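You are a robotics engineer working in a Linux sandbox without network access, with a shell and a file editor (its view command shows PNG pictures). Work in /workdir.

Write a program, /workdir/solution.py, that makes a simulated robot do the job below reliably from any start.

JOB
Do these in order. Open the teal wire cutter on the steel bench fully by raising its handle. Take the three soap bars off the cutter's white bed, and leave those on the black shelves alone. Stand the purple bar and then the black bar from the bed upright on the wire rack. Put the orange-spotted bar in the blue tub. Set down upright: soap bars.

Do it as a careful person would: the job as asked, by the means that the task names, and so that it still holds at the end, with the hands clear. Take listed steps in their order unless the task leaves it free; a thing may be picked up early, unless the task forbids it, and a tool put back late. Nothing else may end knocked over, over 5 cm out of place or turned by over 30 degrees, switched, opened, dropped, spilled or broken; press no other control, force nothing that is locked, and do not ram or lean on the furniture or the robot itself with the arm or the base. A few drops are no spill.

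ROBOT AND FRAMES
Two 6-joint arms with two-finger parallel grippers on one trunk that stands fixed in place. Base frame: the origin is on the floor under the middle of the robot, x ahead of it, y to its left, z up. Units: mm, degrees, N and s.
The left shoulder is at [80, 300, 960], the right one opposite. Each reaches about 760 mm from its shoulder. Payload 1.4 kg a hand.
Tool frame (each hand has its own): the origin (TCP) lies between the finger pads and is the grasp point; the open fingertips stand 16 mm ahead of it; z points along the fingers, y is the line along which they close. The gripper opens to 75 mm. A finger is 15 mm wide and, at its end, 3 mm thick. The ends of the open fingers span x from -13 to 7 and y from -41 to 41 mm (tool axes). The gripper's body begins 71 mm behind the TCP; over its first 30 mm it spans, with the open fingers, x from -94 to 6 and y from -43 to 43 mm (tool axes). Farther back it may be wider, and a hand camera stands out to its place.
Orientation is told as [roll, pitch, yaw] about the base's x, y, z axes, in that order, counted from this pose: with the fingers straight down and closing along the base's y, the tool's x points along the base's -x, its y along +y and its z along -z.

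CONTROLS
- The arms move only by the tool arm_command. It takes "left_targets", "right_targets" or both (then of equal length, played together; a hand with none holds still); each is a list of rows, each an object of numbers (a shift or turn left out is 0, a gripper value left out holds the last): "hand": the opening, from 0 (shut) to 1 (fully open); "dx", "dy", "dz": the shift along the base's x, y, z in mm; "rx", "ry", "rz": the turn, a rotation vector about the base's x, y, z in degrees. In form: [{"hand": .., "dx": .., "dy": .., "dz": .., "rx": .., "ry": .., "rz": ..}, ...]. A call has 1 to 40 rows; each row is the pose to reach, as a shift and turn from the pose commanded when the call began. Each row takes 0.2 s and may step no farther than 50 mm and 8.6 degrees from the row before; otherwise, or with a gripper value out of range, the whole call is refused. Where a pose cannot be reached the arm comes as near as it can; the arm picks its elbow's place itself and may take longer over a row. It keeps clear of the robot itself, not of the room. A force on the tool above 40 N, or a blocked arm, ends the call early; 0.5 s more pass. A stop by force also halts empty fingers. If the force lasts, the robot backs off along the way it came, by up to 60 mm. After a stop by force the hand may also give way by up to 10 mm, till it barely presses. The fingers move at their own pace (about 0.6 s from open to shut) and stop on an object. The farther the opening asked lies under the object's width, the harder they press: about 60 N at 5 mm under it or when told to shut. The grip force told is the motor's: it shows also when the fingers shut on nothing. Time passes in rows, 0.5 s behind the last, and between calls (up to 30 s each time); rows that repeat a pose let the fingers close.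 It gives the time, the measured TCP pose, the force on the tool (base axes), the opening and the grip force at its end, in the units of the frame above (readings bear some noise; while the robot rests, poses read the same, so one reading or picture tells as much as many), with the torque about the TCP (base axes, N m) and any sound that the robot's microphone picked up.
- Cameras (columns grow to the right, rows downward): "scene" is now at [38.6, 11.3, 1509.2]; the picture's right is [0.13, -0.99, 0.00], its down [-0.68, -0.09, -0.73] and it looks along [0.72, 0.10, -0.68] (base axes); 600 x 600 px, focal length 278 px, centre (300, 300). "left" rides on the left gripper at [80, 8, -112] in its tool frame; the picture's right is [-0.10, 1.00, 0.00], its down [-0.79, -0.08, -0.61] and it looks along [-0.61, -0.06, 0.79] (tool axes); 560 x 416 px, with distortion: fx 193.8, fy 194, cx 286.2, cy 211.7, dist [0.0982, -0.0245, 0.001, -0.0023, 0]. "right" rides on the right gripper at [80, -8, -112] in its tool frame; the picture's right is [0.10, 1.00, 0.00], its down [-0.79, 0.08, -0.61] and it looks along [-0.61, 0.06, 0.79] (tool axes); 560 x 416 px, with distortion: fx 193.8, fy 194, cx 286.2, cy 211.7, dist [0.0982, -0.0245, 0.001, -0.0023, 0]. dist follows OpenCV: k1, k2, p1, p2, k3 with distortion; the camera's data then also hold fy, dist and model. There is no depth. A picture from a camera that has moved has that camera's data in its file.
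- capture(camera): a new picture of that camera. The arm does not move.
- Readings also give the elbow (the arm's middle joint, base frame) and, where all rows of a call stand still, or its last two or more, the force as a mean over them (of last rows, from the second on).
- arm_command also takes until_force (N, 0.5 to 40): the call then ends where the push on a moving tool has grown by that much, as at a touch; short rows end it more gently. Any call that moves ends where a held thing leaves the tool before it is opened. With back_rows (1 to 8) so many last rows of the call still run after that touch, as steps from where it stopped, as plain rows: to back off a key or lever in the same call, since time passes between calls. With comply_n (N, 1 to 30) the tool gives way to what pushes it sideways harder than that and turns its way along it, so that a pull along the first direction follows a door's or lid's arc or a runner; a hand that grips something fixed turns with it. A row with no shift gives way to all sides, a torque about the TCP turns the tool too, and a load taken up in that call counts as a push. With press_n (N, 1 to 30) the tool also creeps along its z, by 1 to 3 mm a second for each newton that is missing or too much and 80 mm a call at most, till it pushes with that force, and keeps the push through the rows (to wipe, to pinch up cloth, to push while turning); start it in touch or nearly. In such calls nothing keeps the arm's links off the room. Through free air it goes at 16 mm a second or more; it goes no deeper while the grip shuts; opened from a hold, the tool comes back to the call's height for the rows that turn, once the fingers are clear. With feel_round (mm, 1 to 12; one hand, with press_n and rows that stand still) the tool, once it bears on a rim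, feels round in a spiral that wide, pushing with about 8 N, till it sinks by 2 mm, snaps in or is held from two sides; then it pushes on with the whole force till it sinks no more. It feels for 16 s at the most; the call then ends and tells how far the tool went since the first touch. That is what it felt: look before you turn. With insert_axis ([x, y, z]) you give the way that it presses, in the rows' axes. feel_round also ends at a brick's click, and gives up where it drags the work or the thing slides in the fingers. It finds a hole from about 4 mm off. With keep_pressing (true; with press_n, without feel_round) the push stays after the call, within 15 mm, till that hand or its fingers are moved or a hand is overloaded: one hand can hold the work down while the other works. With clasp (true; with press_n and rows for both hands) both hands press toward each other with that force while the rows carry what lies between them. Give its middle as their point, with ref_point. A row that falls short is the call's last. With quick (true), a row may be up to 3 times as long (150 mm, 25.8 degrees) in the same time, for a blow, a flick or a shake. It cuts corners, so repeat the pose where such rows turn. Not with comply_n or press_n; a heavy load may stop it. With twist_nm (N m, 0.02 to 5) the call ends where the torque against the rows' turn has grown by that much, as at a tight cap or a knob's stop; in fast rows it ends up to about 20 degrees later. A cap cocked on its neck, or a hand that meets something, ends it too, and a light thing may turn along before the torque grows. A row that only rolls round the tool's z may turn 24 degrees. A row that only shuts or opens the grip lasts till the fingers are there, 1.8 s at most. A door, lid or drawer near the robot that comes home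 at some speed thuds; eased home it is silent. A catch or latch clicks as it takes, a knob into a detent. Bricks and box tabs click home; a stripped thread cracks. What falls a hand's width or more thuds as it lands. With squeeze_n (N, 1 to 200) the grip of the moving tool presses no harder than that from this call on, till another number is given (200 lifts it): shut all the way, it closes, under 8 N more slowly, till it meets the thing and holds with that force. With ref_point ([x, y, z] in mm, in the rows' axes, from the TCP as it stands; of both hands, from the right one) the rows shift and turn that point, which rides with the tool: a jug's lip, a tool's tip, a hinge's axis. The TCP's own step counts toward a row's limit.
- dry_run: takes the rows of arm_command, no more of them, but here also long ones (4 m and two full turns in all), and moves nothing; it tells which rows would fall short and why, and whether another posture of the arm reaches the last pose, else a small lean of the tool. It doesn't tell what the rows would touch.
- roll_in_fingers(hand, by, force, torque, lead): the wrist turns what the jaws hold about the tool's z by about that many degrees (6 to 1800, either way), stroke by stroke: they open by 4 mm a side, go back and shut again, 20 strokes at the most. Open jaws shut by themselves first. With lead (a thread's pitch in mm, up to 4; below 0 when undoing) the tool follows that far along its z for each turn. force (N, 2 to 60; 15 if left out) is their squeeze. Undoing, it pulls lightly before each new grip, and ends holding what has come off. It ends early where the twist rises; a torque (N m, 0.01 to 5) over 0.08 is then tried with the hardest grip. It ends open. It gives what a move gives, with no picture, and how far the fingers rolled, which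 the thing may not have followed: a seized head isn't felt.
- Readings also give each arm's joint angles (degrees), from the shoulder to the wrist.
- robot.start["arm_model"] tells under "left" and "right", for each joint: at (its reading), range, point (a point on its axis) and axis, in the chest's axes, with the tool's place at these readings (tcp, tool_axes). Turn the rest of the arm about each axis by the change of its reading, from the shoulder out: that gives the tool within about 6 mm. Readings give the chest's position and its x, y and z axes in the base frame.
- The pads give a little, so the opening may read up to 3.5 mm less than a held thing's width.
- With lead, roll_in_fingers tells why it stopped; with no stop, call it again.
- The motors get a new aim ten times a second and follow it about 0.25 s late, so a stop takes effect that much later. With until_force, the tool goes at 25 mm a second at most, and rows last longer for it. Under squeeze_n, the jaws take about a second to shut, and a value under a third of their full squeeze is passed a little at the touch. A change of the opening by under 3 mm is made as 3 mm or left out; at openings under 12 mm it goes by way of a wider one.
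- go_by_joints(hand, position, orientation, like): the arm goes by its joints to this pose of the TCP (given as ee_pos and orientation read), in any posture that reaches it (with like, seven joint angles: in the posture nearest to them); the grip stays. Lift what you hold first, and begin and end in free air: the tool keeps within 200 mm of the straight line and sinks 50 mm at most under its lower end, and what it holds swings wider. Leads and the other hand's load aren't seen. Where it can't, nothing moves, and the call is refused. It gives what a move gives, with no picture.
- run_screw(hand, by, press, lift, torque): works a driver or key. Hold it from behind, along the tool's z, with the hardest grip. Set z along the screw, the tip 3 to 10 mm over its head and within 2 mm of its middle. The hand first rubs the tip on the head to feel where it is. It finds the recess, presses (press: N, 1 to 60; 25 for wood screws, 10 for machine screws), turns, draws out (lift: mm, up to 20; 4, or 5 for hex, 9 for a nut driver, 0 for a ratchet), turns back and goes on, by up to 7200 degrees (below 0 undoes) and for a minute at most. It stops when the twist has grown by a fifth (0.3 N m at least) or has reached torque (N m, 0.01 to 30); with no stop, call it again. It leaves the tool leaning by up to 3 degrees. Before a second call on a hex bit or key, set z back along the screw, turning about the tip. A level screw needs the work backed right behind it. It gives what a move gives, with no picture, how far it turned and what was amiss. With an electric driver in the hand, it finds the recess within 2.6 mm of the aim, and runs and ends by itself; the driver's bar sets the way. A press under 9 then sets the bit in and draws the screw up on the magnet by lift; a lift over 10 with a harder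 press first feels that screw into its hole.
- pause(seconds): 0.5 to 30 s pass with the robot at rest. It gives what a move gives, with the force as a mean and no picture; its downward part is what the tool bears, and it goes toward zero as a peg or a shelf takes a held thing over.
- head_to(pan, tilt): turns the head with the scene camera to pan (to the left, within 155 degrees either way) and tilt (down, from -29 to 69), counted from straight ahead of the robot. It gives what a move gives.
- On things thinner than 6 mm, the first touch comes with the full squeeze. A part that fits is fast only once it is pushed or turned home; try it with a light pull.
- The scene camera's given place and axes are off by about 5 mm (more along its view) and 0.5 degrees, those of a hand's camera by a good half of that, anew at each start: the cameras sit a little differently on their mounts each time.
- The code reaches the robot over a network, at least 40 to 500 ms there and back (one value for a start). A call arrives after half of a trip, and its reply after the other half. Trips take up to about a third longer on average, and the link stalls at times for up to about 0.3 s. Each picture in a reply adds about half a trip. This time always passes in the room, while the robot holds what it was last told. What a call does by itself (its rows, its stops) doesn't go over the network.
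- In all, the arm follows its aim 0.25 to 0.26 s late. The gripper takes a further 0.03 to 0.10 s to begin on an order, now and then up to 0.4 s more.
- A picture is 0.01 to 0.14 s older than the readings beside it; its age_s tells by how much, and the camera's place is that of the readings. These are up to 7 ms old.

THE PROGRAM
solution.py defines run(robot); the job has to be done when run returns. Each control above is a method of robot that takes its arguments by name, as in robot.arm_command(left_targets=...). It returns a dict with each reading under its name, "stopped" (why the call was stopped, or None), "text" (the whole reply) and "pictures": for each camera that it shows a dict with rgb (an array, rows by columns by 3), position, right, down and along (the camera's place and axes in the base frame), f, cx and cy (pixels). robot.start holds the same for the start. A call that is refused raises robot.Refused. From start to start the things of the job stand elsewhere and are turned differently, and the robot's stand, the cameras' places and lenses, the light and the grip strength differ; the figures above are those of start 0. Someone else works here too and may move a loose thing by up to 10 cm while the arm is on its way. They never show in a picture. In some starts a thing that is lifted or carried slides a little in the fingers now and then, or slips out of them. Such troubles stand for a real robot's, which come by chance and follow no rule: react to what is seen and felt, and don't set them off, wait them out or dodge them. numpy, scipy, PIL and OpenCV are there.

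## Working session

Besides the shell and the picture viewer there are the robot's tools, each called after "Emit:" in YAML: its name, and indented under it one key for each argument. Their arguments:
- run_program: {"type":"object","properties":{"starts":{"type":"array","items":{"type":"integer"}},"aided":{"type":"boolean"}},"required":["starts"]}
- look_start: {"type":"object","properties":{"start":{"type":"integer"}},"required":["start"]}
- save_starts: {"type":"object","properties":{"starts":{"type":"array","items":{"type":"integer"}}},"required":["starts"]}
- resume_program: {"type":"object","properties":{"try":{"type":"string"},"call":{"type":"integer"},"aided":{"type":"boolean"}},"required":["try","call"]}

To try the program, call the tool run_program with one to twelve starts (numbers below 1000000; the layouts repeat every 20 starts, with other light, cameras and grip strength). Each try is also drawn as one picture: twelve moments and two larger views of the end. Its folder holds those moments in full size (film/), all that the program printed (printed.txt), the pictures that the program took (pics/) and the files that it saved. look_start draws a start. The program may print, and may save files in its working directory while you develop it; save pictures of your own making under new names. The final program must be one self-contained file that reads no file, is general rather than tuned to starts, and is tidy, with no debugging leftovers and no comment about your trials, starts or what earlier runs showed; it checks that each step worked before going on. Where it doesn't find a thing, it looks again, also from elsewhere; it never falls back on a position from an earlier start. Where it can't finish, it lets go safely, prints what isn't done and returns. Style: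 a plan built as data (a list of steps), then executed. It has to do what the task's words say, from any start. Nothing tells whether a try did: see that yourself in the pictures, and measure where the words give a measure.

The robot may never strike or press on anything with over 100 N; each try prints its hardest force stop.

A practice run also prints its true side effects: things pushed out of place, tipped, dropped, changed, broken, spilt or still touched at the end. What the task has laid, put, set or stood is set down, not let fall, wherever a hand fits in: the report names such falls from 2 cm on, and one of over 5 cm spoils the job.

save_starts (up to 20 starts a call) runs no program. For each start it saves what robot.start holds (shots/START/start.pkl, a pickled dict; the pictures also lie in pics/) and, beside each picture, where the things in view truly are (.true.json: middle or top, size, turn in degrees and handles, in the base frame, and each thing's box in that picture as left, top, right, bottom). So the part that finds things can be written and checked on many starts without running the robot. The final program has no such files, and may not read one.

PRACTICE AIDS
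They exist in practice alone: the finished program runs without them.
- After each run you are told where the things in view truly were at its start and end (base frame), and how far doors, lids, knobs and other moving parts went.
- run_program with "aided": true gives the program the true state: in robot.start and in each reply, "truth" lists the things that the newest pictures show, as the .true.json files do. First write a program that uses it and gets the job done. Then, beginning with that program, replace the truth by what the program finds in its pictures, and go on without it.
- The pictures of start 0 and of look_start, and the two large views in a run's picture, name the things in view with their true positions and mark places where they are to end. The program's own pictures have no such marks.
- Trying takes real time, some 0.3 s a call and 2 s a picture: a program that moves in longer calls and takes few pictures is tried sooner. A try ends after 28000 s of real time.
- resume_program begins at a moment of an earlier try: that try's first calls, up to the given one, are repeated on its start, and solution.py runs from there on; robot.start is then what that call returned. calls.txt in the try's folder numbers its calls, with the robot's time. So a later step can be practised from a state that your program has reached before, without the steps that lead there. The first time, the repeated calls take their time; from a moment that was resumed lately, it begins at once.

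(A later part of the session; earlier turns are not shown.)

```bash
cd /workdir && cat src/a_geom.py src/c_arm.py
```

```text
"""Open the soap cutter, stand two of its bars on the rack and the third in the tub.

Lengths are in mm, angles in degrees, and poses are 4 x 4 matrices in the base frame.
"""
import contextlib
import copy
import itertools
import math
from collections import Counter, namedtuple
from functools import partial

import cv2
import numpy as np
from scipy.spatial.transform import Rotation

HANDS = ("left", "right")
COLOURS, PLACES = ("purple", "black", "orange"), ("tub", "rack")
UP = np.array([0.0, 0.0, 1.0])


class Trouble(Exception):
    """A step did not go as planned."""


# ---------------------------------------------------------------- poses and boxes

def frame(at=(0, 0, 0), axes=None):
    at = np.asarray(at, float)
    axes = np.eye(3) if axes is None else np.asarray(axes, float)
    pose = np.zeros(np.broadcast_shapes(at.shape[:-1], axes.shape[:-2]) + (4, 4))
    pose[..., :3, :3], pose[..., :3, 3], pose[..., 3, 3] = axes, at, 1
    return pose


def turn(vector):
    """The pose that turns by a rotation vector."""
    vector = np.radians(np.array(vector, float))
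    axes = Rotation.from_rotvec(vector.reshape(-1, 3)).as_matrix()
    return frame(axes=axes.reshape(vector.shape[:-1] + (3, 3)))


def about(axis, angle):
    return turn(np.multiply.outer(angle, np.eye(3)["xyz".index(axis)]))


def turn_between(a, b):
    """The rotation vector, in base axes, that takes pose a's axes to pose b's."""
    return np.degrees(Rotation.from_matrix(b[..., :3, :3] @ np.swapaxes(a[..., :3, :3], -1, -2)).as_rotvec())


def origin(pose):
    return pose[..., :3, 3]


def apply(pose, points):
    points = np.asarray(points, float)
    if points.ndim == 1:
        return pose[..., :3, :3] @ points + origin(pose)
    return points @ np.swapaxes(pose[..., :3, :3], -1, -2) + origin(pose)[..., None, :]


def shifted(pose, by):
    return frame(by) @ pose


def heading(pose):
    return np.degrees(np.arctan2(pose[..., 1, 0], pose[..., 0, 0]))


def norm(vectors):
    return np.linalg.norm(vectors, axis=-1)


def distance(a, b):
    return norm(origin(a) - origin(b))


def grid(*axes):
    return np.stack(np.meshgrid(*axes, indexing="ij"), -1).reshape(-1, len(axes)).astype(float)


def span(reach, step):
    """Evenly spaced values from -reach to reach, with 0 among them."""
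    return np.arange(-(reach // step), reach // step + 0.5) * step


FINGERS_DOWN = frame(axes=np.diag([-1.0, 1.0, -1.0]))


def tool_pose(at, yaw, tilt, spin=0):
    """A tool that leans forward by tilt from straight down, then spins about its fingers."""
    return frame(at) @ about("z", yaw) @ about("y", -np.asarray(tilt, float)) @ FINGERS_DOWN @ about("z", spin)


Box = namedtuple("Box", "pose half kind")
CORNERS = grid((-1, 1), (-1, 1), (-1, 1))


def box(pose, low, high, kind):
    low, high = np.array(low, float), np.array(high, float)
    return Box(pose @ frame((low + high) / 2), np.abs(high - low) / 2, kind)


def stack(boxes):
    return np.array([b.pose for b in boxes]), np.array([b.half for b in boxes])


def gap(boxes, points):
    """Each point's distance to the nearest box."""
    flat = points.reshape(-1, 3).astype(np.float32)
    nearest = np.full(len(flat), np.inf, np.float32)
    for b in boxes:
        local = (flat - origin(b.pose).astype(np.float32)) @ b.pose[:3, :3].astype(np.float32)
        beyond = np.maximum(np.abs(local) - b.half.astype(np.float32), 0)
        nearest = np.minimum(nearest, np.einsum("ij,ij->i", beyond, beyond))
    return np.sqrt(nearest).reshape(points.shape[:-1])


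def cast(boxes, eye, rays):
    """The box that each ray meets first (-1 for none), and how far away."""
    first, depth = np.full(len(rays), -1), np.full(len(rays), np.inf)
    for n, b in enumerate(boxes):
        start = (eye - origin(b.pose)) @ b.pose[:3, :3]
        way = (rays @ b.pose[:3, :3]).T + 1e-12
        a, c = ((-b.half - start)[:, None] / way, (b.half - start)[:, None] / way)
        enter, leave = np.minimum(a, c).max(0), np.maximum(a, c).min(0)
        hit = (enter <= leave) & (enter > 0) & (enter < depth)
        first[hit], depth[hit] = n, enter[hit]
    return first, depth


# ---------------------------------------------------------------- shapes of the things

BENCH_TOP = 890.0
BENCH_FRONT = -335.0                     # from the cutter's hinge
BED_TOP, HINGE_HEIGHT = 33.0, 41.0
HANDLE = np.array([-244.4, 0.0, 68.2])   # from the hinge, with the cutter shut
BED_MIDDLE, BED_HALF = np.array([-74.5, 0.0, BED_TOP]), np.array([55.5, 181.0])
ARCH = [(0, 10), (0, 80), (-12, 122), (-45, 155), (-90, 166), (-135, 155), (-168, 122), (-180, 80), (-180, 10)]
BAR_HALF, BAR_WAVES = np.array([31.5, 14.0, 41.0]), 4.0
RACK_HALF, RACK_TOP, RACK_WIRES = np.array([125.0, 55.0]), 22.0, 7
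TUB_HALF, TUB_RIM, TUB_FLOOR, TUB_SLANT = 75.0, 80.0, 4.0, 4.0


def hinge(cutter, angle):
    return cutter @ frame((0, 0, HINGE_HEIGHT)) @ about("y", angle)


def cutter_boxes(cutter, angle):
    """The cutter, from the point of the bench under the middle of its hinge."""
    lid = hinge(cutter, angle)
    parts = [
        box(cutter, (-138, -175, 7), (-113, 175, 22), "teal"),
        box(cutter, (-130, -181, 23), (-19, 181, BED_TOP), "white"),
        box(cutter, (-138, -181, 23), (-130, 181, 63.5), "white"),
        box(lid, (-12, -187, -12), (12, 187, 12), "teal"),
        box(lid, (-192, -182, -12), (-168, 182, 12), "teal"),
        box(lid, HANDLE - (7, 174, 7), HANDLE + (7, 174, 7), "handle"),
        box(lid, (-220, -148, 12), (-170, 158, 26), "pegs"),
        box(lid, (-186, -142, -22), (-174, 153, -12), "wires"),
        box(lid, (-174, -138, -20), (-12, 149, -13), "wires"),
    ]
    for side in (-1, 1):
        parts += [
            box(cutter, (-258, side * 162.5, 6), (10, side * 187.5, 22), "teal"),
            box(cutter, (-265, side * 162.5, 4), (-258, side * 187.5, 22), "foot"),
            box(cutter, (-186, side * 167, 22), (-174, side * 183, 27), "foot"),
            box(lid, (-238, side * 161, 61.7), (-190, side * 174, 74.7), "teal"),
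        ]
        for (x0, z0), (x1, z1) in zip(ARCH, ARCH[1:]):
            piece = lid @ frame((x0, side * 167, z0)) @ about("y", -math.degrees(math.atan2(z1 - z0, x1 - x0)))
            parts.append(box(piece, (0, -11, -11), (math.hypot(x1 - x0, z1 - z0), 11, 11), "arch"))
    return parts


def tub_boxes(tub):
    rims = [tub @ about("z", a) @ frame((TUB_HALF, 0, TUB_RIM)) @ about("y", TUB_SLANT) for a in (0, 90, 180, 270)]
    inner = TUB_HALF - 7
    return ([box(rim, (-4, -inner, -TUB_RIM), (0, inner, 0), "tub") for rim in rims]
            + [box(tub, (-inner, -inner, 0), (inner, inner, TUB_FLOOR), "floor")])


def rack_box(rack):
    return box(rack, (*-RACK_HALF, 0), (*RACK_HALF, RACK_TOP), "rack")


STANCES = {"upright": np.eye(4), "flat": about("x", -90) @ about("y", 90), "on edge": about("y", 90)}


def bar_pose(x, y, support, yaw, stance="upright"):
    """A bar at rest. Its x runs along its width and its z to its top, which points to yaw where it lies."""
    lie = STANCES[stance]
    height = np.abs(lie[2, :3]) @ BAR_HALF
    return frame(np.stack(np.broadcast_arrays(x, y, support + height), -1)) @ about("z", yaw) @ lie


def bar_foot(bar):
    return origin(bar)[..., 2] - np.abs(bar[..., 2, :3]) @ BAR_HALF


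def is_upright(bar):
    return bar[2, 2] > 0.9


# ---------------------------------------------------------------- the arms

FULL_OPENING = 75.0
OUT_OF_REACH = "out of reach"
FINGER_BALLS = np.array([(-3, 2, 13, 5), (-12, 2, 6, 6), (-2, 3, 0, 6), (-20, 3, -4, 8), (-4, 6, -14, 9),
                         (-30, 5, -18, 10), (-8, 10, -30, 13), (-42, 8, -36, 14), (-10, 13, -55, 15),
                         (-44, 13, -57, 15)], float)
HAND_BALLS = np.array([(x, y, -86, 17) for x in (-79, -44, -9) for y in (-28, 0, 28)]
                      + [(-44, 0, -115, 33), (-44, 0, -145, 33), (-75, 0, -166, 38),
                         (80, 0, -112, 19), (45, 0, -115, 8), (15, 0, -118, 8)], float)
JOINT_FRICTION = np.array([0.2, 0.68, 0.62, 0.58, 0.38, 0.3])   # how far each joint trails its command
JOINT_GIVE = np.array([1.1, 1.1, 6.0]) / 1000                   # how far a bar bends them, per mm of lever
STRAIGHTEST_ELBOW = 5.0
FOLDED = (-15, 92, 80, 0, 0)
BAR_BALLS = grid(np.linspace(-1, 1, 4), (-1, 1), np.linspace(-1, 1, 5)) * (BAR_HALF - 2)


class Arm:
    """Kinematics and bulk of one arm. A posture is (yaw, shoulder, elbow, pitch, swing, spin) in degrees."""

    def __init__(self, model, chest):
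        point, axis = np.array(model["point"]) + chest, np.array(model["axis"])
        tool = frame(np.array(model["tcp"]) + chest, np.array(model["tool_axes"]).T)
        fingers = tool[:3, 2]
        wrist = point[6] + fingers * ((point[5] - point[6]) @ fingers)
        self.base = np.array([point[0, 0], point[0, 1], point[1, 2]])
        self.side = np.sign(self.base[1])
        self.lead = norm(point[1] - self.base)
        self.upper, self.fore = norm(point[3] - point[1]), norm(point[4] - point[3])
        self.link = norm(wrist - point[4])
        self.wrist = apply(np.linalg.inv(tool), wrist)
        real = [0, 1, 3, 4, 5, 6]
        sign = np.sign([axis[0, 2], 1, 1, 1, axis[5] @ tool[:3, 0], axis[6] @ fingers])
        travel = (np.array(model["range"]) - np.array(model["at"])[:, None])[real]
        ends = self.solve(tool)[0][:, None] + sign[:, None] * travel
        self.limits = ends.min(1), ends.max(1)
        self.offsets = np.zeros(6)   # what the joints truly stand at, beyond their readings

    @property
    def low(self):
        return self.limits[0] + self.offsets

    @property
    def high(self):
        return self.limits[1] + self.offsets

    def solve(self, tool):
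        """The posture for a tool pose, and the length of arm to spare."""
        wrist = apply(tool, self.wrist) - self.base
        yaw = np.arctan2(wrist[..., 1], wrist[..., 0])
        out = np.stack([np.cos(yaw), np.sin(yaw), 0 * yaw], -1)
        x, z = tool[..., :3, 0], tool[..., :3, 2]
        pitch = (np.arctan2((z * out).sum(-1), z[..., 2]) + 1) % (2 * np.pi) - 1
        link = out * np.sin(pitch)[..., None] + UP * np.cos(pitch)[..., None]
        far = norm(wrist[..., :2]) - self.lead - self.link * np.sin(pitch)
        high = wrist[..., 2] - self.link * np.cos(pitch)
        length = np.hypot(far, high)
        elbow = np.arccos(np.clip((length ** 2 - self.upper ** 2 - self.fore ** 2) / (2 * self.upper * self.fore), -1, 1))
        shoulder = np.arctan2(far, high) - np.arctan2(self.fore * np.sin(elbow), self.upper + self.fore * np.cos(elbow))
        pin = np.cross(np.cross(UP, out), link)
        swing = np.arctan2((np.cross(link, z) * pin).sum(-1), (link * z).sum(-1))
        spin = np.arctan2((np.cross(pin, x) * z).sum(-1), (pin * x).sum(-1))
        posture = np.stack([yaw, shoulder, elbow, pitch - shoulder - elbow, swing, spin], -1)
        return np.degrees(posture), self.upper + self.fore - length

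    def margin(self, tool):
        """How far a pose is from being out of reach, in degrees of a joint or mm of length."""
        posture, spare = self.solve(tool)
        joints = np.minimum(posture - self.low, self.high - posture)
        return np.minimum(np.minimum(joints.min(-1), spare), 70 - np.abs(posture[..., 4]))

    def joints(self, posture):
        """Shoulder, elbow, wrist pitch joint and wrist centre."""
        q = np.radians(posture)
        out = np.stack([np.cos(q[..., 0]), np.sin(q[..., 0]), 0 * q[..., 0]], -1)
        points = [self.base + self.lead * out]
        for length, lean in zip((self.upper, self.fore, self.link), np.moveaxis(np.cumsum(q[..., 1:4], -1), -1, 0)):
            points.append(points[-1] + length * (out * np.sin(lean)[..., None] + UP * np.cos(lean)[..., None]))
        return points

    def forward(self, posture):
        q = np.moveaxis(np.asarray(posture, float), -1, 0)
        axes = about("z", q[0]) @ about("y", q[1] + q[2] + q[3]) @ about("x", q[4]) @ about("z", q[5])
        return frame(self.joints(posture)[3]) @ axes @ frame(-self.wrist)

    def bent(self, tool, offsets):
        """Where a tool pose goes when these angles are added to the joints."""
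        posture = self.solve(tool)[0]
        return self.forward(posture + offsets) @ np.linalg.inv(self.forward(posture)) @ tool

    def balls(self, tool, opening):
        """Centres and radii of balls that fill the arm and its hand."""
        finger = FINGER_BALLS + (0, opening / 2, 0, 0)
        hand = np.vstack([finger, finger * (1, -1, 1, 1), HAND_BALLS])
        shoulder, elbow, pitch, wrist = self.joints(self.solve(tool)[0])
        links = [(wrist, 36), ((wrist + pitch) / 2, 40)]
        links += [(pitch + (elbow - pitch) * t, 42) for t in np.linspace(0, 1, 7)]
        links += [(elbow + (shoulder - elbow) * t, 50) for t in np.linspace(0, 1, 6)]
        centres = np.concatenate([apply(tool, hand[:, :3]), np.stack([c for c, _ in links], -2)], -2)
        return centres, np.r_[hand[:, 3], [r for _, r in links]]

    def clearance(self, tool, boxes, opening=FULL_OPENING, held=None):
        """The least gap between the arm, with a bar held at this pose in the tool, and the boxes."""
        centres, radii = self.balls(tool, opening)
        least = (gap([b for b in boxes if b.kind != "brink"], centres) - radii).min(-1)
        if held is not None:
            least = np.minimum(least, gap(boxes, apply(tool @ held, BAR_BALLS)).min(-1) - 2)
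        return least

    def rest(self):
        """Folded and turned outward, out of the scene camera's way."""
        return self.forward(np.array([self.side * 80.0, *FOLDED]))

    def fold(self, tool):
        """Tool poses that draw the hand in before they turn the arm to its rest."""
        posture = self.solve(tool)[0]
        return self.sweep(np.array([posture, [posture[0], *FOLDED], self.solve(self.rest())[0]]))

    def sweep(self, postures):
        """Tool poses along straight lines in joint space."""
        legs = [np.linspace(a, b, 2 + int(np.abs(b - a).max() / 2))[1:] for a, b in zip(postures, postures[1:])]
        return self.forward(np.concatenate([postures[:1]] + legs))

    def route(self, start, goal, boxes, opening=FULL_OPENING, held=None):
        """Tool poses from start to goal that keep clear of the boxes, or None."""
        ends = np.array([start, goal])
        a, b = np.clip(self.solve(ends)[0], self.low + 1, self.high - 1)
        at_ends = self.clearance(ends, boxes, opening, held)
        random = np.random.default_rng(0)
        spread = random.normal(size=(500, 6)) * (12, 22, 22, 22, 12, 8) * random.uniform(0.2, 1.3, (500, 1))
        vias = np.clip(a + (b - a) * random.uniform(0, 1, (500, 1)) + spread, self.low + 4, self.high - 4)
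        vias = vias[self.margin(self.forward(vias)) > 3]
        vias = vias[np.argsort(norm(vias - a) + norm(vias - b))]
        room = self.clearance(self.forward(vias), boxes, opening, held)
        folded = [[end[0], *FOLDED] for end in (a, b)]
        for wanted in (28, 14, 5):
            free = vias[room > wanted]
            lines = [[a, b]] + [[a, via, b] for via in free[:15]]
            if held is None:
                lines += [[a, folded[0], b], [a, folded[1], b], [a, *folded, b]]
            lines += [[a, via, b] for via in free[15::8]]
            lines += [[a, one, two, b] for one, two in zip(free[np.argsort(norm(free - a))][:15],
                                                           free[np.argsort(norm(free - b))][:15])]
            for line in lines:
                way = self.sweep(np.array(line))
                from_ends = norm(origin(way)[:, None] - origin(ends))
                needed = np.minimum(wanted, (at_ends - 3 + 0.15 * from_ends).min(1))
                if (self.clearance(way, boxes, opening, held) >= needed).all():
                    return np.concatenate([way[:-1], goal[None]])
        return None


def straight(*poses):
    """Tool poses along straight lines through the given ones."""
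    way = [poses[0][None]]
    for a, b in zip(poses, poses[1:]):
        vector = turn_between(a, b)
        t = np.linspace(0, 1, 2 + int(max(norm(origin(b) - origin(a)) / 8, norm(vector) / 3)))[1:, None]
        way.append(frame(origin(a) + t * (origin(b) - origin(a))) @ turn(t * vector) @ frame(axes=a[:3, :3]))
    return np.concatenate(way)


Hold = namedtuple("Hold", "hand colour pose width borne")   # a bar in the fingers, with its pose in the tool


class Body:
    """The robot and its latest readings. A hand's aim is where it should be; what is sent leads that a little."""

    def __init__(self, robot):
        self.robot, self.reading = robot, robot.start
        chest = np.array(robot.start["chest position"], float)
        self.arms = {hand: Arm(robot.start["arm_model"][hand], chest) for hand in HANDS}
        self.drag = {hand: np.zeros(6) for hand in HANDS}
        self.hold = None
        self.aim = {hand: self.pose(hand) for hand in HANDS}
        self.sent = dict(self.aim)

    def read_pose(self, hand):
        axes = Rotation.from_euler("xyz", self.reading[hand + "_orientation"], degrees=True).as_matrix()
        return frame(self.reading[hand + "_ee_pos"], axes) @ FINGERS_DOWN

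    def pose(self, hand):
        return self.arms[hand].bent(self.read_pose(hand), self.arms[hand].offsets)

    def calibrate(self, hand, offsets):
        """Take the joints to stand at these offsets from their readings."""
        before = self.pose(hand)
        self.arms[hand].offsets = offsets
        self.aim[hand] = self.pose(hand) @ np.linalg.inv(before) @ self.aim[hand]

    def lag(self, hand):
        return origin(self.pose(hand)) - origin(self.aim[hand])

    def opening(self, hand):
        return self.reading[hand + "_grip_width"]

    def holds(self, hand):
        return self.hold is not None and self.hold.hand == hand

    def lead(self, hand, poses):
        """What to command for the hand to follow these poses, given the joints' friction and a bar's weight."""
        arm = self.arms[hand]
        tools = np.concatenate([self.aim[hand][None], poses])
        postures = arm.solve(tools)[0]
        for n, step in enumerate(np.diff(postures, axis=0), 1):
            self.drag[hand] = np.clip(self.drag[hand] + np.clip(step / 0.3, -1, 1), -1, 1)
            postures[n] += JOINT_FRICTION * self.drag[hand]
        if self.holds(hand) and not self.hold.borne:
            levers = np.stack([norm((origin(tools) - joint)[:, :2]) for joint in arm.joints(postures)[:3]], -1)
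            postures[:, 1:4] -= JOINT_GIVE * levers
        postures = np.clip(postures[1:], arm.low + 1, arm.high - 1) - arm.offsets
        postures[:, 2] = np.maximum(postures[:, 2], STRAIGHTEST_ELBOW)
        return arm.forward(postures)

    def send(self, hand, poses, opening=None, **options):
        """Play poses as rows of one call. Returns why it was cut short, or None."""
        commands, sent = self.lead(hand, poses), self.sent[hand]
        steps = np.hstack([origin(commands) - origin(sent), turn_between(sent, commands)])
        strides = np.diff(steps, axis=0, prepend=0)
        splits = np.ceil(np.maximum(norm(strides[:, :3]) / 49, norm(strides[:, 3:]) / 8.4) + 1e-6).astype(int)
        steps = np.cumsum(np.repeat(strides / splits[:, None], splits, axis=0), axis=0)
        rows = [dict(zip(("dx", "dy", "dz", "rx", "ry", "rz"), step.tolist())) for step in steps]
        if opening is not None:
            rows = [dict(row, hand=float(opening / FULL_OPENING)) for row in rows]
        self.reading = self.robot.arm_command(**{hand + "_targets": rows}, **options)
        short = any(key.startswith(hand + " hand out of reach") for key in self.reading)
        cut = self.reading["stopped"] or (OUT_OF_REACH if short else None)
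        self.aim[hand], self.sent[hand] = (self.pose(hand), self.read_pose(hand)) if cut else (poses[-1], commands[-1])
        return cut

    def follow(self, hand, way, pace, **options):
        """Go along a way at up to pace mm a row, easing in and out."""
        way = np.concatenate([self.aim[hand][None], way[1:]])
        turns = turn_between(way[:-1], way[1:])
        effort = np.maximum(norm(np.diff(origin(way), axis=0)) / pace, norm(turns) / min(7, 0.3 * pace))
        marks = np.r_[0, np.cumsum(effort + 1e-6)]
        count = math.ceil(marks[-1] + 1.5)
        ramp = np.minimum(np.minimum(np.arange(count) + 1, count - np.arange(count)) / 2, 1)
        at = np.interp(np.cumsum(ramp) / ramp.sum() * marks[-1], marks, np.arange(len(way)))
        leg = np.minimum(at.astype(int), len(way) - 2)
        t = (at - leg)[:, None]
        poses = (frame(origin(way[leg]) * (1 - t) + origin(way[leg + 1]) * t) @ turn(t * turns[leg])
                 @ frame(axes=way[leg, :3, :3]))
        for part in np.array_split(poses, math.ceil(count / 30)):
            cut = self.send(hand, part, **options)
            if cut:
                return cut
        return None

    def line(self, hand, *poses, pace=12, **options):
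        return self.follow(hand, straight(self.aim[hand], *poses), pace, **options)

    def grip(self, hand, opening, **options):
        self.reading = self.robot.arm_command(**{hand + "_targets": [{"hand": float(opening / FULL_OPENING)}] * 2}, **options)

    def trim(self, hand, share=0.7):
        """In free air: take a share of the gap between aim and reading as a lasting offset."""
        lag, twist = share * self.lag(hand), turn(share * turn_between(self.aim[hand], self.pose(hand)))
        for poses in (self.aim, self.sent):
            poses[hand] = frame(origin(poses[hand]) + lag) @ twist @ frame(axes=poses[hand][:3, :3])
```

```bash
cd /workdir && cat src/d_plan.py src/e_eyes.py
```

```text
# ---------------------------------------------------------------- what is known of the bench

class Site:
    """Where a bar rests: how high it is lifted from there and how it is then drawn clear."""

    def __init__(self, name, lift, shun=(0, 0, 0), draw=(0, 0, 0), stand_off=80):
        self.name, self.stand_off = name, stand_off
        self.lift = UP * lift + shun
        self.clear = UP * lift + draw

    def exit(self, tool):
        return [tool, shifted(tool, self.lift), shifted(tool, self.clear)]

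    def entry(self, tool, share=1.0):
        return tool @ frame((0, 0, -share * self.stand_off))


SITES = {"rack": Site("rack", 48), "bench": Site("bench", 48), "tub": Site("tub", 105, stand_off=100)}


class Bench:
    """The poses of the things, as last seen."""

    def __init__(self):
        self.cutter = self.angle = None
        self.places, self.bars = {}, {}
        self.crumbs = None   # in the tub's frame

    def things(self, without=None):
        boxes = cutter_boxes(self.cutter, self.angle)
        for name, pose in self.places.items():
            boxes += tub_boxes(pose) if name == "tub" else [rack_box(pose)]
        return boxes + [Box(bar, BAR_HALF, colour) for colour, bar in self.bars.items() if colour != without]

    def extent(self):
        """The lowest and highest corner of the work area, in the cutter's frame."""
        poses, halves = stack([b for b in self.things() if b.kind != "arch"])
        corners = apply(np.linalg.inv(self.cutter) @ poses, CORNERS * halves[:, None]).reshape(-1, 3)
        return corners.min(0), corners.max(0)

    def obstacles(self, without=None):
        """The things, the bench, and the space beside and behind the work area, where other things stand."""
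        low, high = self.extent()
        return self.things(without) + [
            box(self.cutter, (BENCH_FRONT, -1500, -40), (900, 1500, 0), "bench"),
            box(self.cutter, (BENCH_FRONT - 400, -1500, -40), (BENCH_FRONT - 35, 1500, 600), "brink"),
            box(self.cutter, (BENCH_FRONT + 40, low[1] - 130, 0), (900, -1500, 250), "clutter"),
            box(self.cutter, (BENCH_FRONT + 40, high[1] + 130, 0), (900, 1500, 250), "clutter"),
            box(self.cutter, (high[0] + 40, -1500, 0), (900, 1500, 140), "clutter")]

    def support(self, points):
        """The name and the height of what lies under each point."""
        names = np.full(points.shape[:-1], "bench")
        heights = np.zeros(points.shape[:-1])
        tops = [("bed", self.cutter @ frame(BED_MIDDLE), BED_HALF, BED_TOP),
                ("rack", self.places.get("rack"), RACK_HALF, RACK_TOP), ("tub", self.places.get("tub"), TUB_HALF, TUB_FLOOR)]
        for name, pose, half, height in tops:
            if pose is not None:
                over = (np.abs(apply(np.linalg.inv(pose), points)[..., :2]) < half).all(-1)
                names, heights = np.where(over, name, names), np.where(over, height, heights)
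        return names, heights + BENCH_TOP

    def site(self, bar):
        name = str(self.support(origin(bar))[0])
        if name != "bed":
            return SITES[name]
        ahead = self.cutter[:3, 0]
        front, back = np.percentile(apply(np.linalg.inv(self.cutter) @ bar, CORNERS * BAR_HALF)[:, 0], (0, 100))
        return Site("bed", 52, ahead * np.clip(-124 - front, -22, 3), ahead * (-153 - back))

    def with_bar(self, colour, bar):
        other = copy.copy(self)
        other.bars = dict(self.bars, **{colour: bar})
        return other

    def spots(self, place, colour):
        """Upright poses for a bar on the rack or in the tub, and a price for each."""
        others = [b for b in self.things(colour) if b.kind not in ("rack", "floor")]
        if place == "rack":
            along, skew, yaw = grid(span(80, 20), (-55, -45, -30, -15, 0, 15, 30, 45, 55), (90, 270)).T
            spots = self.places[place] @ bar_pose(along, 0, RACK_TOP, yaw + skew)
            room = gap(others, apply(spots, BAR_BALLS)).min(1)
            prices = (np.abs(skew) / 32) ** 3 + np.maximum(np.abs(along) - 60, 0) / 10 + np.maximum(60 - room, 0) ** 2 / 150
            return spots[room > 16], prices[room > 16]
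        x, y, yaw = grid(span(30, 10), span(30, 10), np.arange(0, 360, 15)).T
        spots = self.places[place] @ bar_pose(x, y, TUB_FLOOR, yaw)
        room = gap(others, apply(spots, BAR_BALLS)).min(1)
        prices = np.maximum(28 - room, 0) / 4
        for crumb in self.crumbs:
            beyond = np.abs(apply(np.linalg.inv(spots), apply(self.places[place], crumb))[:, :2]) - BAR_HALF[:2]
            prices += np.clip(1 - norm(np.maximum(beyond, 0)) / 22, 0, 1) ** 2 * 25
        best = np.argsort(np.where(room > 16, prices, np.inf))[:min(160, np.sum(room > 16))]
        return spots[best], prices[best]

    def rests(self, colour):
        """Poses on the open bench where a bar can be put down to take it anew, and a price for each."""
        low, high = self.extent()
        x, y, yaw = grid(np.arange(BENCH_FRONT + 55, -60, 45), np.arange(low[1], high[1], 60), np.arange(0, 360, 30)).T
        rests = self.cutter @ bar_pose(x, y, 0, yaw)
        room = gap(self.things(colour), apply(rests, BAR_BALLS)).min(1)
        return rests[room > 25], (np.maximum(BENCH_FRONT + 110 - x, 0) / 25)[room > 25]


# ---------------------------------------------------------------- planning grasps and set-downs

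def grasp_set():
    """Tool poses in a bar's frame, the bar's size between the fingers, and a price for each."""
    grasps = []
    for yaw, tilt in itertools.product((0, 90, 180, 270), range(-175, 181, 5)):
        tool = tool_pose((0, 0, 0), yaw, tilt)
        from_top = np.sign(round(-tool[2, 2], 3))
        if yaw % 180 == 0:
            for height in (12, 20) if tilt > 55 else (12,):
                at = UP * height * from_top - 3 * tool[:3, 2]
                grasps.append((shifted(tool, at), 2 * BAR_HALF[1], abs(tilt - 55) / 25 + (height - 12) / 10))
        elif tilt % 10 == 0:
            at = UP * 8 * from_top - np.array([0, 9 * np.sign(round(tool[1, 2], 3)), 0])
            grasps.append((shifted(tool, at), 2 * BAR_HALF[0], 8.0))
    return [np.array(column) for column in zip(*grasps)]


GRASPS, GRASP_WIDTHS, GRASP_PRICES = grasp_set()
RELEASE_GAP = 24.0
REGRASP_PRICE = 14
Move = namedtuple("Move", "price hand grasp site spot")


def visit_prices(arm, site, bars, boxes, picking, chosen=True):
    """What it costs to pick or to place each bar pose with each grasp; inf where it cannot be done."""
    tools = bars[:, None] @ GRASPS[None]
    price = np.full(tools.shape[:2], np.inf)
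    spots, grasps = np.nonzero((tools[..., 2, 2] < -0.25) & chosen)
    tools = tools[spots, grasps]
    stations = site.exit(tools) + ([site.entry(tools), site.entry(tools, 0.5)] if picking else [shifted(tools, site.lift / 3)])
    margin = np.min([arm.margin(station) for station in stations], 0)
    openings = np.minimum(GRASP_WIDTHS[grasps] + (FULL_OPENING if picking else RELEASE_GAP), FULL_OPENING)
    room = np.where(margin > 3, 99.0, 0)
    for station, opening in itertools.product(stations, np.unique(openings)):
        keep = (room > 0.5) & (openings == opening)
        room[keep] = np.minimum(room[keep], arm.clearance(station[keep], boxes, opening))
    keep = room > 0.5
    price[spots[keep], grasps[keep]] = (np.maximum(0, 1 - margin[keep] / 20) ** 2 * 6
                                        + np.maximum(0, 1 - room[keep] / 25) ** 2 * 10)
    return price


def cheapest(hand, site, spots, total, count=6):
    order = np.argsort(total, axis=None)[:count]
    return [Move(total[s, g], hand, g, site, spots[s])
            for s, g in zip(*np.unravel_index(order, total.shape)) if np.isfinite(total[s, g])]


def picking_prices(arms, bench, colour, hold=None):
    """For each hand, what each grasp of a bar costs. Of a bar that is held already, only that grasp is to be had."""
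    if hold:
        tool = np.linalg.inv(hold.pose)
        nearest = np.argmin(norm(turn_between(tool, GRASPS)) + distance(tool, GRASPS))
        return {hand: np.where((np.arange(len(GRASPS)) == nearest) & (hand == hold.hand), 0, np.inf) for hand in arms}
    bar, boxes = bench.bars[colour], bench.obstacles(colour)
    return {hand: visit_prices(arm, bench.site(bar), bar[None], boxes, True)[0] + GRASP_PRICES for hand, arm in arms.items()}


def placing_prices(arms, bench, colour, place):
    spots, prices = bench.spots(place, colour)
    boxes = bench.obstacles(colour)
    return spots, {hand: visit_prices(arm, SITES[place], spots, boxes, False) + prices[:, None] for hand, arm in arms.items()}


def leave_room(arms, bench, colour, place, follower, spots, there):
    """Keep a few spots that lie apart, each dearer by what the following bar would then cost."""
    extra, tried = np.full(len(spots), np.inf), []
    for hand in arms:
        least = (there[hand] + GRASP_PRICES).min(1)
        for n in np.argsort(least)[:np.isfinite(least).sum()]:
            if all(hand != other or norm(origin(spots[n]) - origin(spots[k])) > 10 for other, k in tried):
                tried.append((hand, n))
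    for n in {n for _, n in tried}:
        later = bench.with_bar(colour, spots[n])
        here, after = picking_prices(arms, later, follower), placing_prices(arms, later, follower, place)[1]
        extra[n] = min((after[hand] + np.minimum(here[hand], GRASP_PRICES + REGRASP_PRICE)).min(initial=60) for hand in arms)
    return {hand: there[hand] + (extra - extra.min(initial=60))[:, None] for hand in arms}


def plan_moves(arms, bench, colour, place, follower=None, hold=None):
    """Ways to move a bar next, the best first: to its place, or to a rest from where another grasp gets it on."""
    boxes, goal = bench.obstacles(colour), SITES[place]
    here = picking_prices(arms, bench, colour, hold)
    spots, there = placing_prices(arms, bench, colour, place)
    if follower in bench.bars:
        there = leave_room(arms, bench, colour, place, follower, spots, there)
    moves = [move for hand in arms for move in cheapest(hand, goal, spots, there[hand] + here[hand])]
    if len(spots) and min((move.price for move in moves), default=np.inf) > REGRASP_PRICE:
        rests, rest_prices = bench.rests(colour)
        at_rest = {hand: visit_prices(arm, SITES["bench"], rests, boxes, True) for hand, arm in arms.items()}
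        onward = {hand: there[hand].min(0) for hand in arms}
        for _ in range(2):
            from_rest = np.min([(at_rest[hand] + GRASP_PRICES + onward[hand]).min(1) for hand in arms], 0)
            via = {hand: at_rest[hand] + (from_rest + rest_prices + REGRASP_PRICE)[:, None] for hand in arms}
            onward = {hand: np.minimum(onward[hand], via[hand].min(0)) for hand in arms}
        moves += [move for hand in arms for move in cheapest(hand, SITES["bench"], rests, via[hand] + here[hand])]
    return sorted(moves, key=lambda move: move.price)


HANDLE_OPENING, HANDLE_RELEASE, PUSHING_OPENING = 50.0, 30.0, 11.0
HandleGrip = namedtuple("HandleGrip", "hand side yaw tilt spin depth end")


def handle_pose(cutter, grip, angle, back=0):
    """The tool pose that holds the handle with the cutter open by this angle, or stands back from there."""
    at = apply(hinge(cutter, angle), HANDLE + np.multiply.outer(grip.side, (0, 1, 0))[..., None, :])[..., 0, :]
    return tool_pose(at, heading(cutter) + grip.yaw, grip.tilt, grip.spin) @ frame(np.multiply.outer(grip.depth - back, UP))


def plan_handle(arms, bench, depths, opening, spare):
    """The grip on the handle that lets a hand take it farthest, with its lower finger clear of the pegs, or None."""
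    def around(angle):
        return [b for b in cutter_boxes(bench.cutter, angle) if b.kind != "handle"]

    options = grid(span(120, 20), span(30, 10), range(65, 101, 5), (90, -90), depths)
    ends = np.arange(min(round(bench.angle) + 3, 84), 84.5)
    best = []
    for hand, arm in arms.items():
        grips = HandleGrip(hand, *options.T, None)
        start, stand_off = (handle_pose(bench.cutter, grips, bench.angle, back) for back in (0, 70))
        margin = np.minimum(arm.margin(start), arm.margin(stand_off))
        within = [np.minimum(*(arm.margin(handle_pose(bench.cutter, grips, end, back)) for back in (0, 60))) for end in ends]
        reach = np.cumprod(np.array(within) > spare, 0).sum(0)
        room = arm.clearance(start, around(bench.angle), opening)
        over_pegs = np.zeros(len(options))
        for n in np.unique(reach[reach > 0]):
            last = handle_pose(bench.cutter, grips, ends[n - 1])[reach == n]
            over_pegs[reach == n] = arm.clearance(last, around(ends[n - 1]), min(opening, HANDLE_RELEASE))
        score = (2 * reach + np.minimum(margin, 20) / 4 + np.minimum(room, 15) / 2 + np.minimum(over_pegs, 6)
                 - np.abs(grips.yaw) / 8 - np.abs(grips.side) / 80 + grips.depth / 3)
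        score[(margin < 3) | (room < 4) | (reach == 0)] = -np.inf
        n = score.argmax()
        best.append((score[n], HandleGrip(hand, *options[n], ends[reach[n] - 1])))
    score, grip = max(best, key=lambda option: option[0])
    return grip if np.isfinite(score) else None


def hand_camera(hand):
    """The pose of a hand's camera in its tool frame; its x is the picture's right and its z the line of sight."""
    side = 1 if hand == "left" else -1
    right, down = np.array([-0.098 * side, 0.9952, 0]), np.array([-0.7864, -0.0775 * side, -0.6124])
    return frame((80, 8 * side, -112), np.array([right, down, np.cross(right, down)]).T)


def vantage(arms, bench, points, away=230):
    """Hands and tool poses from which a hand's camera has the points in plain view, the best first."""
    random = np.random.default_rng(1)
    boxes, found = bench.obstacles(), []
    for hand, arm in arms.items():
        count = 20000
        around = points.mean(0) + random.uniform((-200, -150, 70), (120, 150, 320), (count, 3))
        tools = tool_pose(around, *random.uniform((-70, -10, -100), (70, 80, 100), (count, 3)).T)
        seen = apply(np.linalg.inv(tools @ hand_camera(hand)), points)
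        slopes = seen[..., :2] / np.maximum(seen[..., 2:], 1)
        framed = ((np.abs(slopes[..., 0]) < 1.1) & (slopes[..., 1] > -0.9) & (slopes[..., 1] < -0.12)).all(1)
        tools = tools[framed & (arm.margin(tools) > 10)]
        tools = tools[arm.clearance(tools, boxes) > 35][:250]
        for tool in tools:
            eye = origin(tool @ hand_camera(hand))
            lengths = norm(points - eye)
            hidden = cast(bench.things(), eye, (points - eye) / lengths[:, None])[1] < lengths - 5
            steepness = (eye[2] - points[:, 2].mean()) / lengths.mean()
            found.append((3 * hidden.mean() + abs(lengths.mean() / away - 1) - steepness, hand, tool))
    return [(hand, tool) for _, hand, tool in sorted(found, key=lambda option: option[0])]


# ---------------------------------------------------------------- looking

SEARCH_RANGE = 280.0   # from how far a hand's camera looks for things
SURE_WORTH = {"purple": 0.44, "black": 0.54, "orange": 0.5}


def alike(a, b, apart, turned):
    """Whether two poses of a box-like thing, either of which may be None, are much the same."""
    if a is None or b is None:
        return a is b
    return distance(a, b) < apart and np.abs(np.diag(a[:3, :3].T @ b[:3, :3])).min() > math.cos(math.radians(turned))


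def facing_as(pose, before, step):
    """Among the poses that look the same, being turned about their z by steps, the closest to an earlier one."""
    if before is None:
        return pose
    poses = pose @ about("z", np.arange(0, 360, step))
    return poses[norm(turn_between(before, poses)).argmin()]


class Eyes:
    """Keeps what is known of the bench up to date, and corrects the hands' poses by their own cameras."""

    def __init__(self, robot, body, bench):
        self.robot, self.body, self.bench = robot, body, bench
        self.head = robot.start["head pan, tilt"]
        self.mounting = np.eye(4)   # how the scene camera sits, against what is told of it
        self.last_seen = {}         # the point at which each bar was last seen or felt
        self.verdicts = {}          # the last unexpected pose that the scene camera gave for each; it counts once
        self.doubted = set()
        self.first_view = None

    def picture(self, camera):
        return View(self.robot.capture(camera=camera)["pictures"][camera])

    def turn_head(self, by):
        self.robot.head_to(pan=self.head[0] + by, tilt=self.head[1])

    def scene_view(self):
        body, view = self.body, self.picture("scene")
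        view.pose = view.told @ self.mounting
        for hand, arm in body.arms.items():
            view.hide_balls(*arm.balls(body.pose(hand), body.opening(hand)))
        if body.hold:
            view.hide_box(body.pose(body.hold.hand) @ body.hold.pose, BAR_HALF + 5)
        return view

    def hand_view(self, hand, landmarks=COLOURS, ignoring=None):
        """A hand's picture. Corrects the hand's pose by the cutter and the other landmarks in it."""
        body, view, tool = self.body, self.picture(hand), self.body.read_pose(hand)
        view.hide_gripper(tool, body.opening(hand))
        if body.hold and body.hold.hand == hand:
            body.hold = self.checked_hold(view, tool)
            view.hide_box(tool @ body.hold.pose, BAR_HALF + 3)
        fit = find_hand(view, body.arms[hand], tool, self.bench.things(ignoring), CUTTER_KINDS + landmarks)
        if fit and fit.length > 500 and fit.quality > 0.33:
            body.calibrate(hand, fit.values)
        view.pose = body.pose(hand) @ np.linalg.inv(tool) @ view.told
        return view

    def checked_hold(self, view, tool):
        """The hold, with the bar's new pose in it if the bar has slid."""
        hold = self.body.hold
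        seen = find_held_bar(view, tool, hold.colour, hold.pose)
        return hold._replace(pose=seen.pose) if seen.worth > 0.45 and not alike(seen.pose, hold.pose, 8, 7) else hold

    # ---- from afar

    def survey(self, names=PLACES + COLOURS):
        view, hold = self.scene_view(), self.body.hold
        if not self.sight_cutter(view):
            return
        self.first_view = self.first_view or view
        if alike(view.told, self.first_view.told, 1, 0.15):
            over_bed = apply(self.bench.cutter, BED_MIDDLE + (CORNERS + UP) * (*BED_HALF + 10, BAR_HALF[2] + 3))
            view.news = np.maximum(view.change_from(self.first_view), view.mask([over_bed]))
        for name in names:
            if name in PLACES:
                self.sight_place(name, view)
            elif name in COLOURS and not (hold and hold.colour == name):
                self.sight_bar(name, view)

    def sight_cutter(self, view):
        """Find the cutter and how far it is open. While it stands still, it fixes the scene camera's pose."""
        bench = self.bench
        seen, angle = find_cutter(view, bench.cutter)
        if seen.worth > 0.42:
            if not alike(seen.pose, bench.cutter, 25, 4):
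                bench.cutter = seen.pose
            bench.angle = angle
            self.mounting = np.linalg.inv(view.told) @ bench.cutter @ np.linalg.inv(seen.pose) @ view.pose
        view.pose = view.told @ self.mounting
        return bench.cutter is not None

    def sight_place(self, name, view):
        seen = self.place_in(name, view)
        if seen is not None:
            self.bench.places[name] = seen

    def place_in(self, name, view):
        """The pose at which a view shows the rack or the tub, or None."""
        find, least, symmetry = {"rack": (find_rack, 0.2, 180), "tub": (find_tub, 0.3, 90)}[name]
        seen = find(view, self.bench, view.f / SEARCH_RANGE if view.close else scale_at(view, origin(self.bench.cutter)))
        return facing_as(seen.pose, self.bench.places.get(name), symmetry) if seen.worth > least else None

    def has_moved(self, name):
        """Whether the rack or the tub is no longer where it was seen."""
        seen = self.place_in(name, self.scene_view())
        return seen is not None and not alike(seen, self.bench.places[name], 22, 12)

    def sight_bar(self, colour, view):
        """Look for a bar. If it is not where it should be, it is doubted until a hand's camera has looked too."""
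        bench, new = self.bench, colour not in self.last_seen
        centre = apply(bench.cutter, BED_MIDDLE) if new else self.last_seen[colour]
        matcher = BarMatcher(view, colour, bench.things(colour), centre)
        seen = matcher.search(bench, centre, 220 if new else 400, as_cut=new)
        kept = matcher.trace(bench.bars[colour], (4, 4, 0.5, 4)) if colour in bench.bars else UNSEEN
        verdict = seen.pose if seen.worth > 0.33 else None
        if kept.worth > max(0.88 * seen.worth, 0.33):
            self.note(colour, kept.pose)
        elif new:
            self.last_seen[colour] = centre
            self.note(colour, verdict)
        elif colour not in self.verdicts or not alike(verdict, self.verdicts[colour], 10, 20):
            self.verdicts[colour] = verdict
            self.doubted.add(colour)
            self.note(colour, verdict)

    def note(self, colour, bar):
        if bar is None:
            self.bench.bars.pop(colour, None)
        else:
            self.bench.bars[colour], self.last_seen[colour] = bar, origin(bar)

    # ---- from close by

    def bar_ahead(self, hand, colour):
        """The exact pose of a bar that should be in front of a hand, or None."""
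        bar = self.bench.bars[colour]
        matcher = BarMatcher(self.hand_view(hand, ignoring=colour), colour, self.bench.things(colour), origin(bar))
        seen = matcher.trace(bar, (7, 9, 2.5, 3))
        return shifted(seen.pose, UP * (bar_foot(bar) - bar_foot(seen.pose)) / 2) if seen.worth > SURE_WORTH[colour] else None

    def look_at(self, hand, name, point):
        """Look for a thing round a point that a hand's camera is aimed at."""
        view = self.hand_view(hand, ignoring=name)
        if name in PLACES:
            return self.sight_place(name, view)
        seen = BarMatcher(view, name, self.bench.things(name), point).search(self.bench, point, 140)
        if seen.worth > 0.45:
            self.note(name, seen.pose)

    def tub_ahead(self, hand):
        """Correct a hand's and the tub's pose by the hand's camera. Returns the view, or None if no tub is there."""
        view, tub = self.hand_view(hand, ("tub",)), self.bench.places["tub"]
        seen = trace_tub(view, self.bench, tub, scale_at(view, origin(tub)))
        if seen.worth < 0.35:
            return None
        self.bench.places["tub"] = seen.pose
        return view
```

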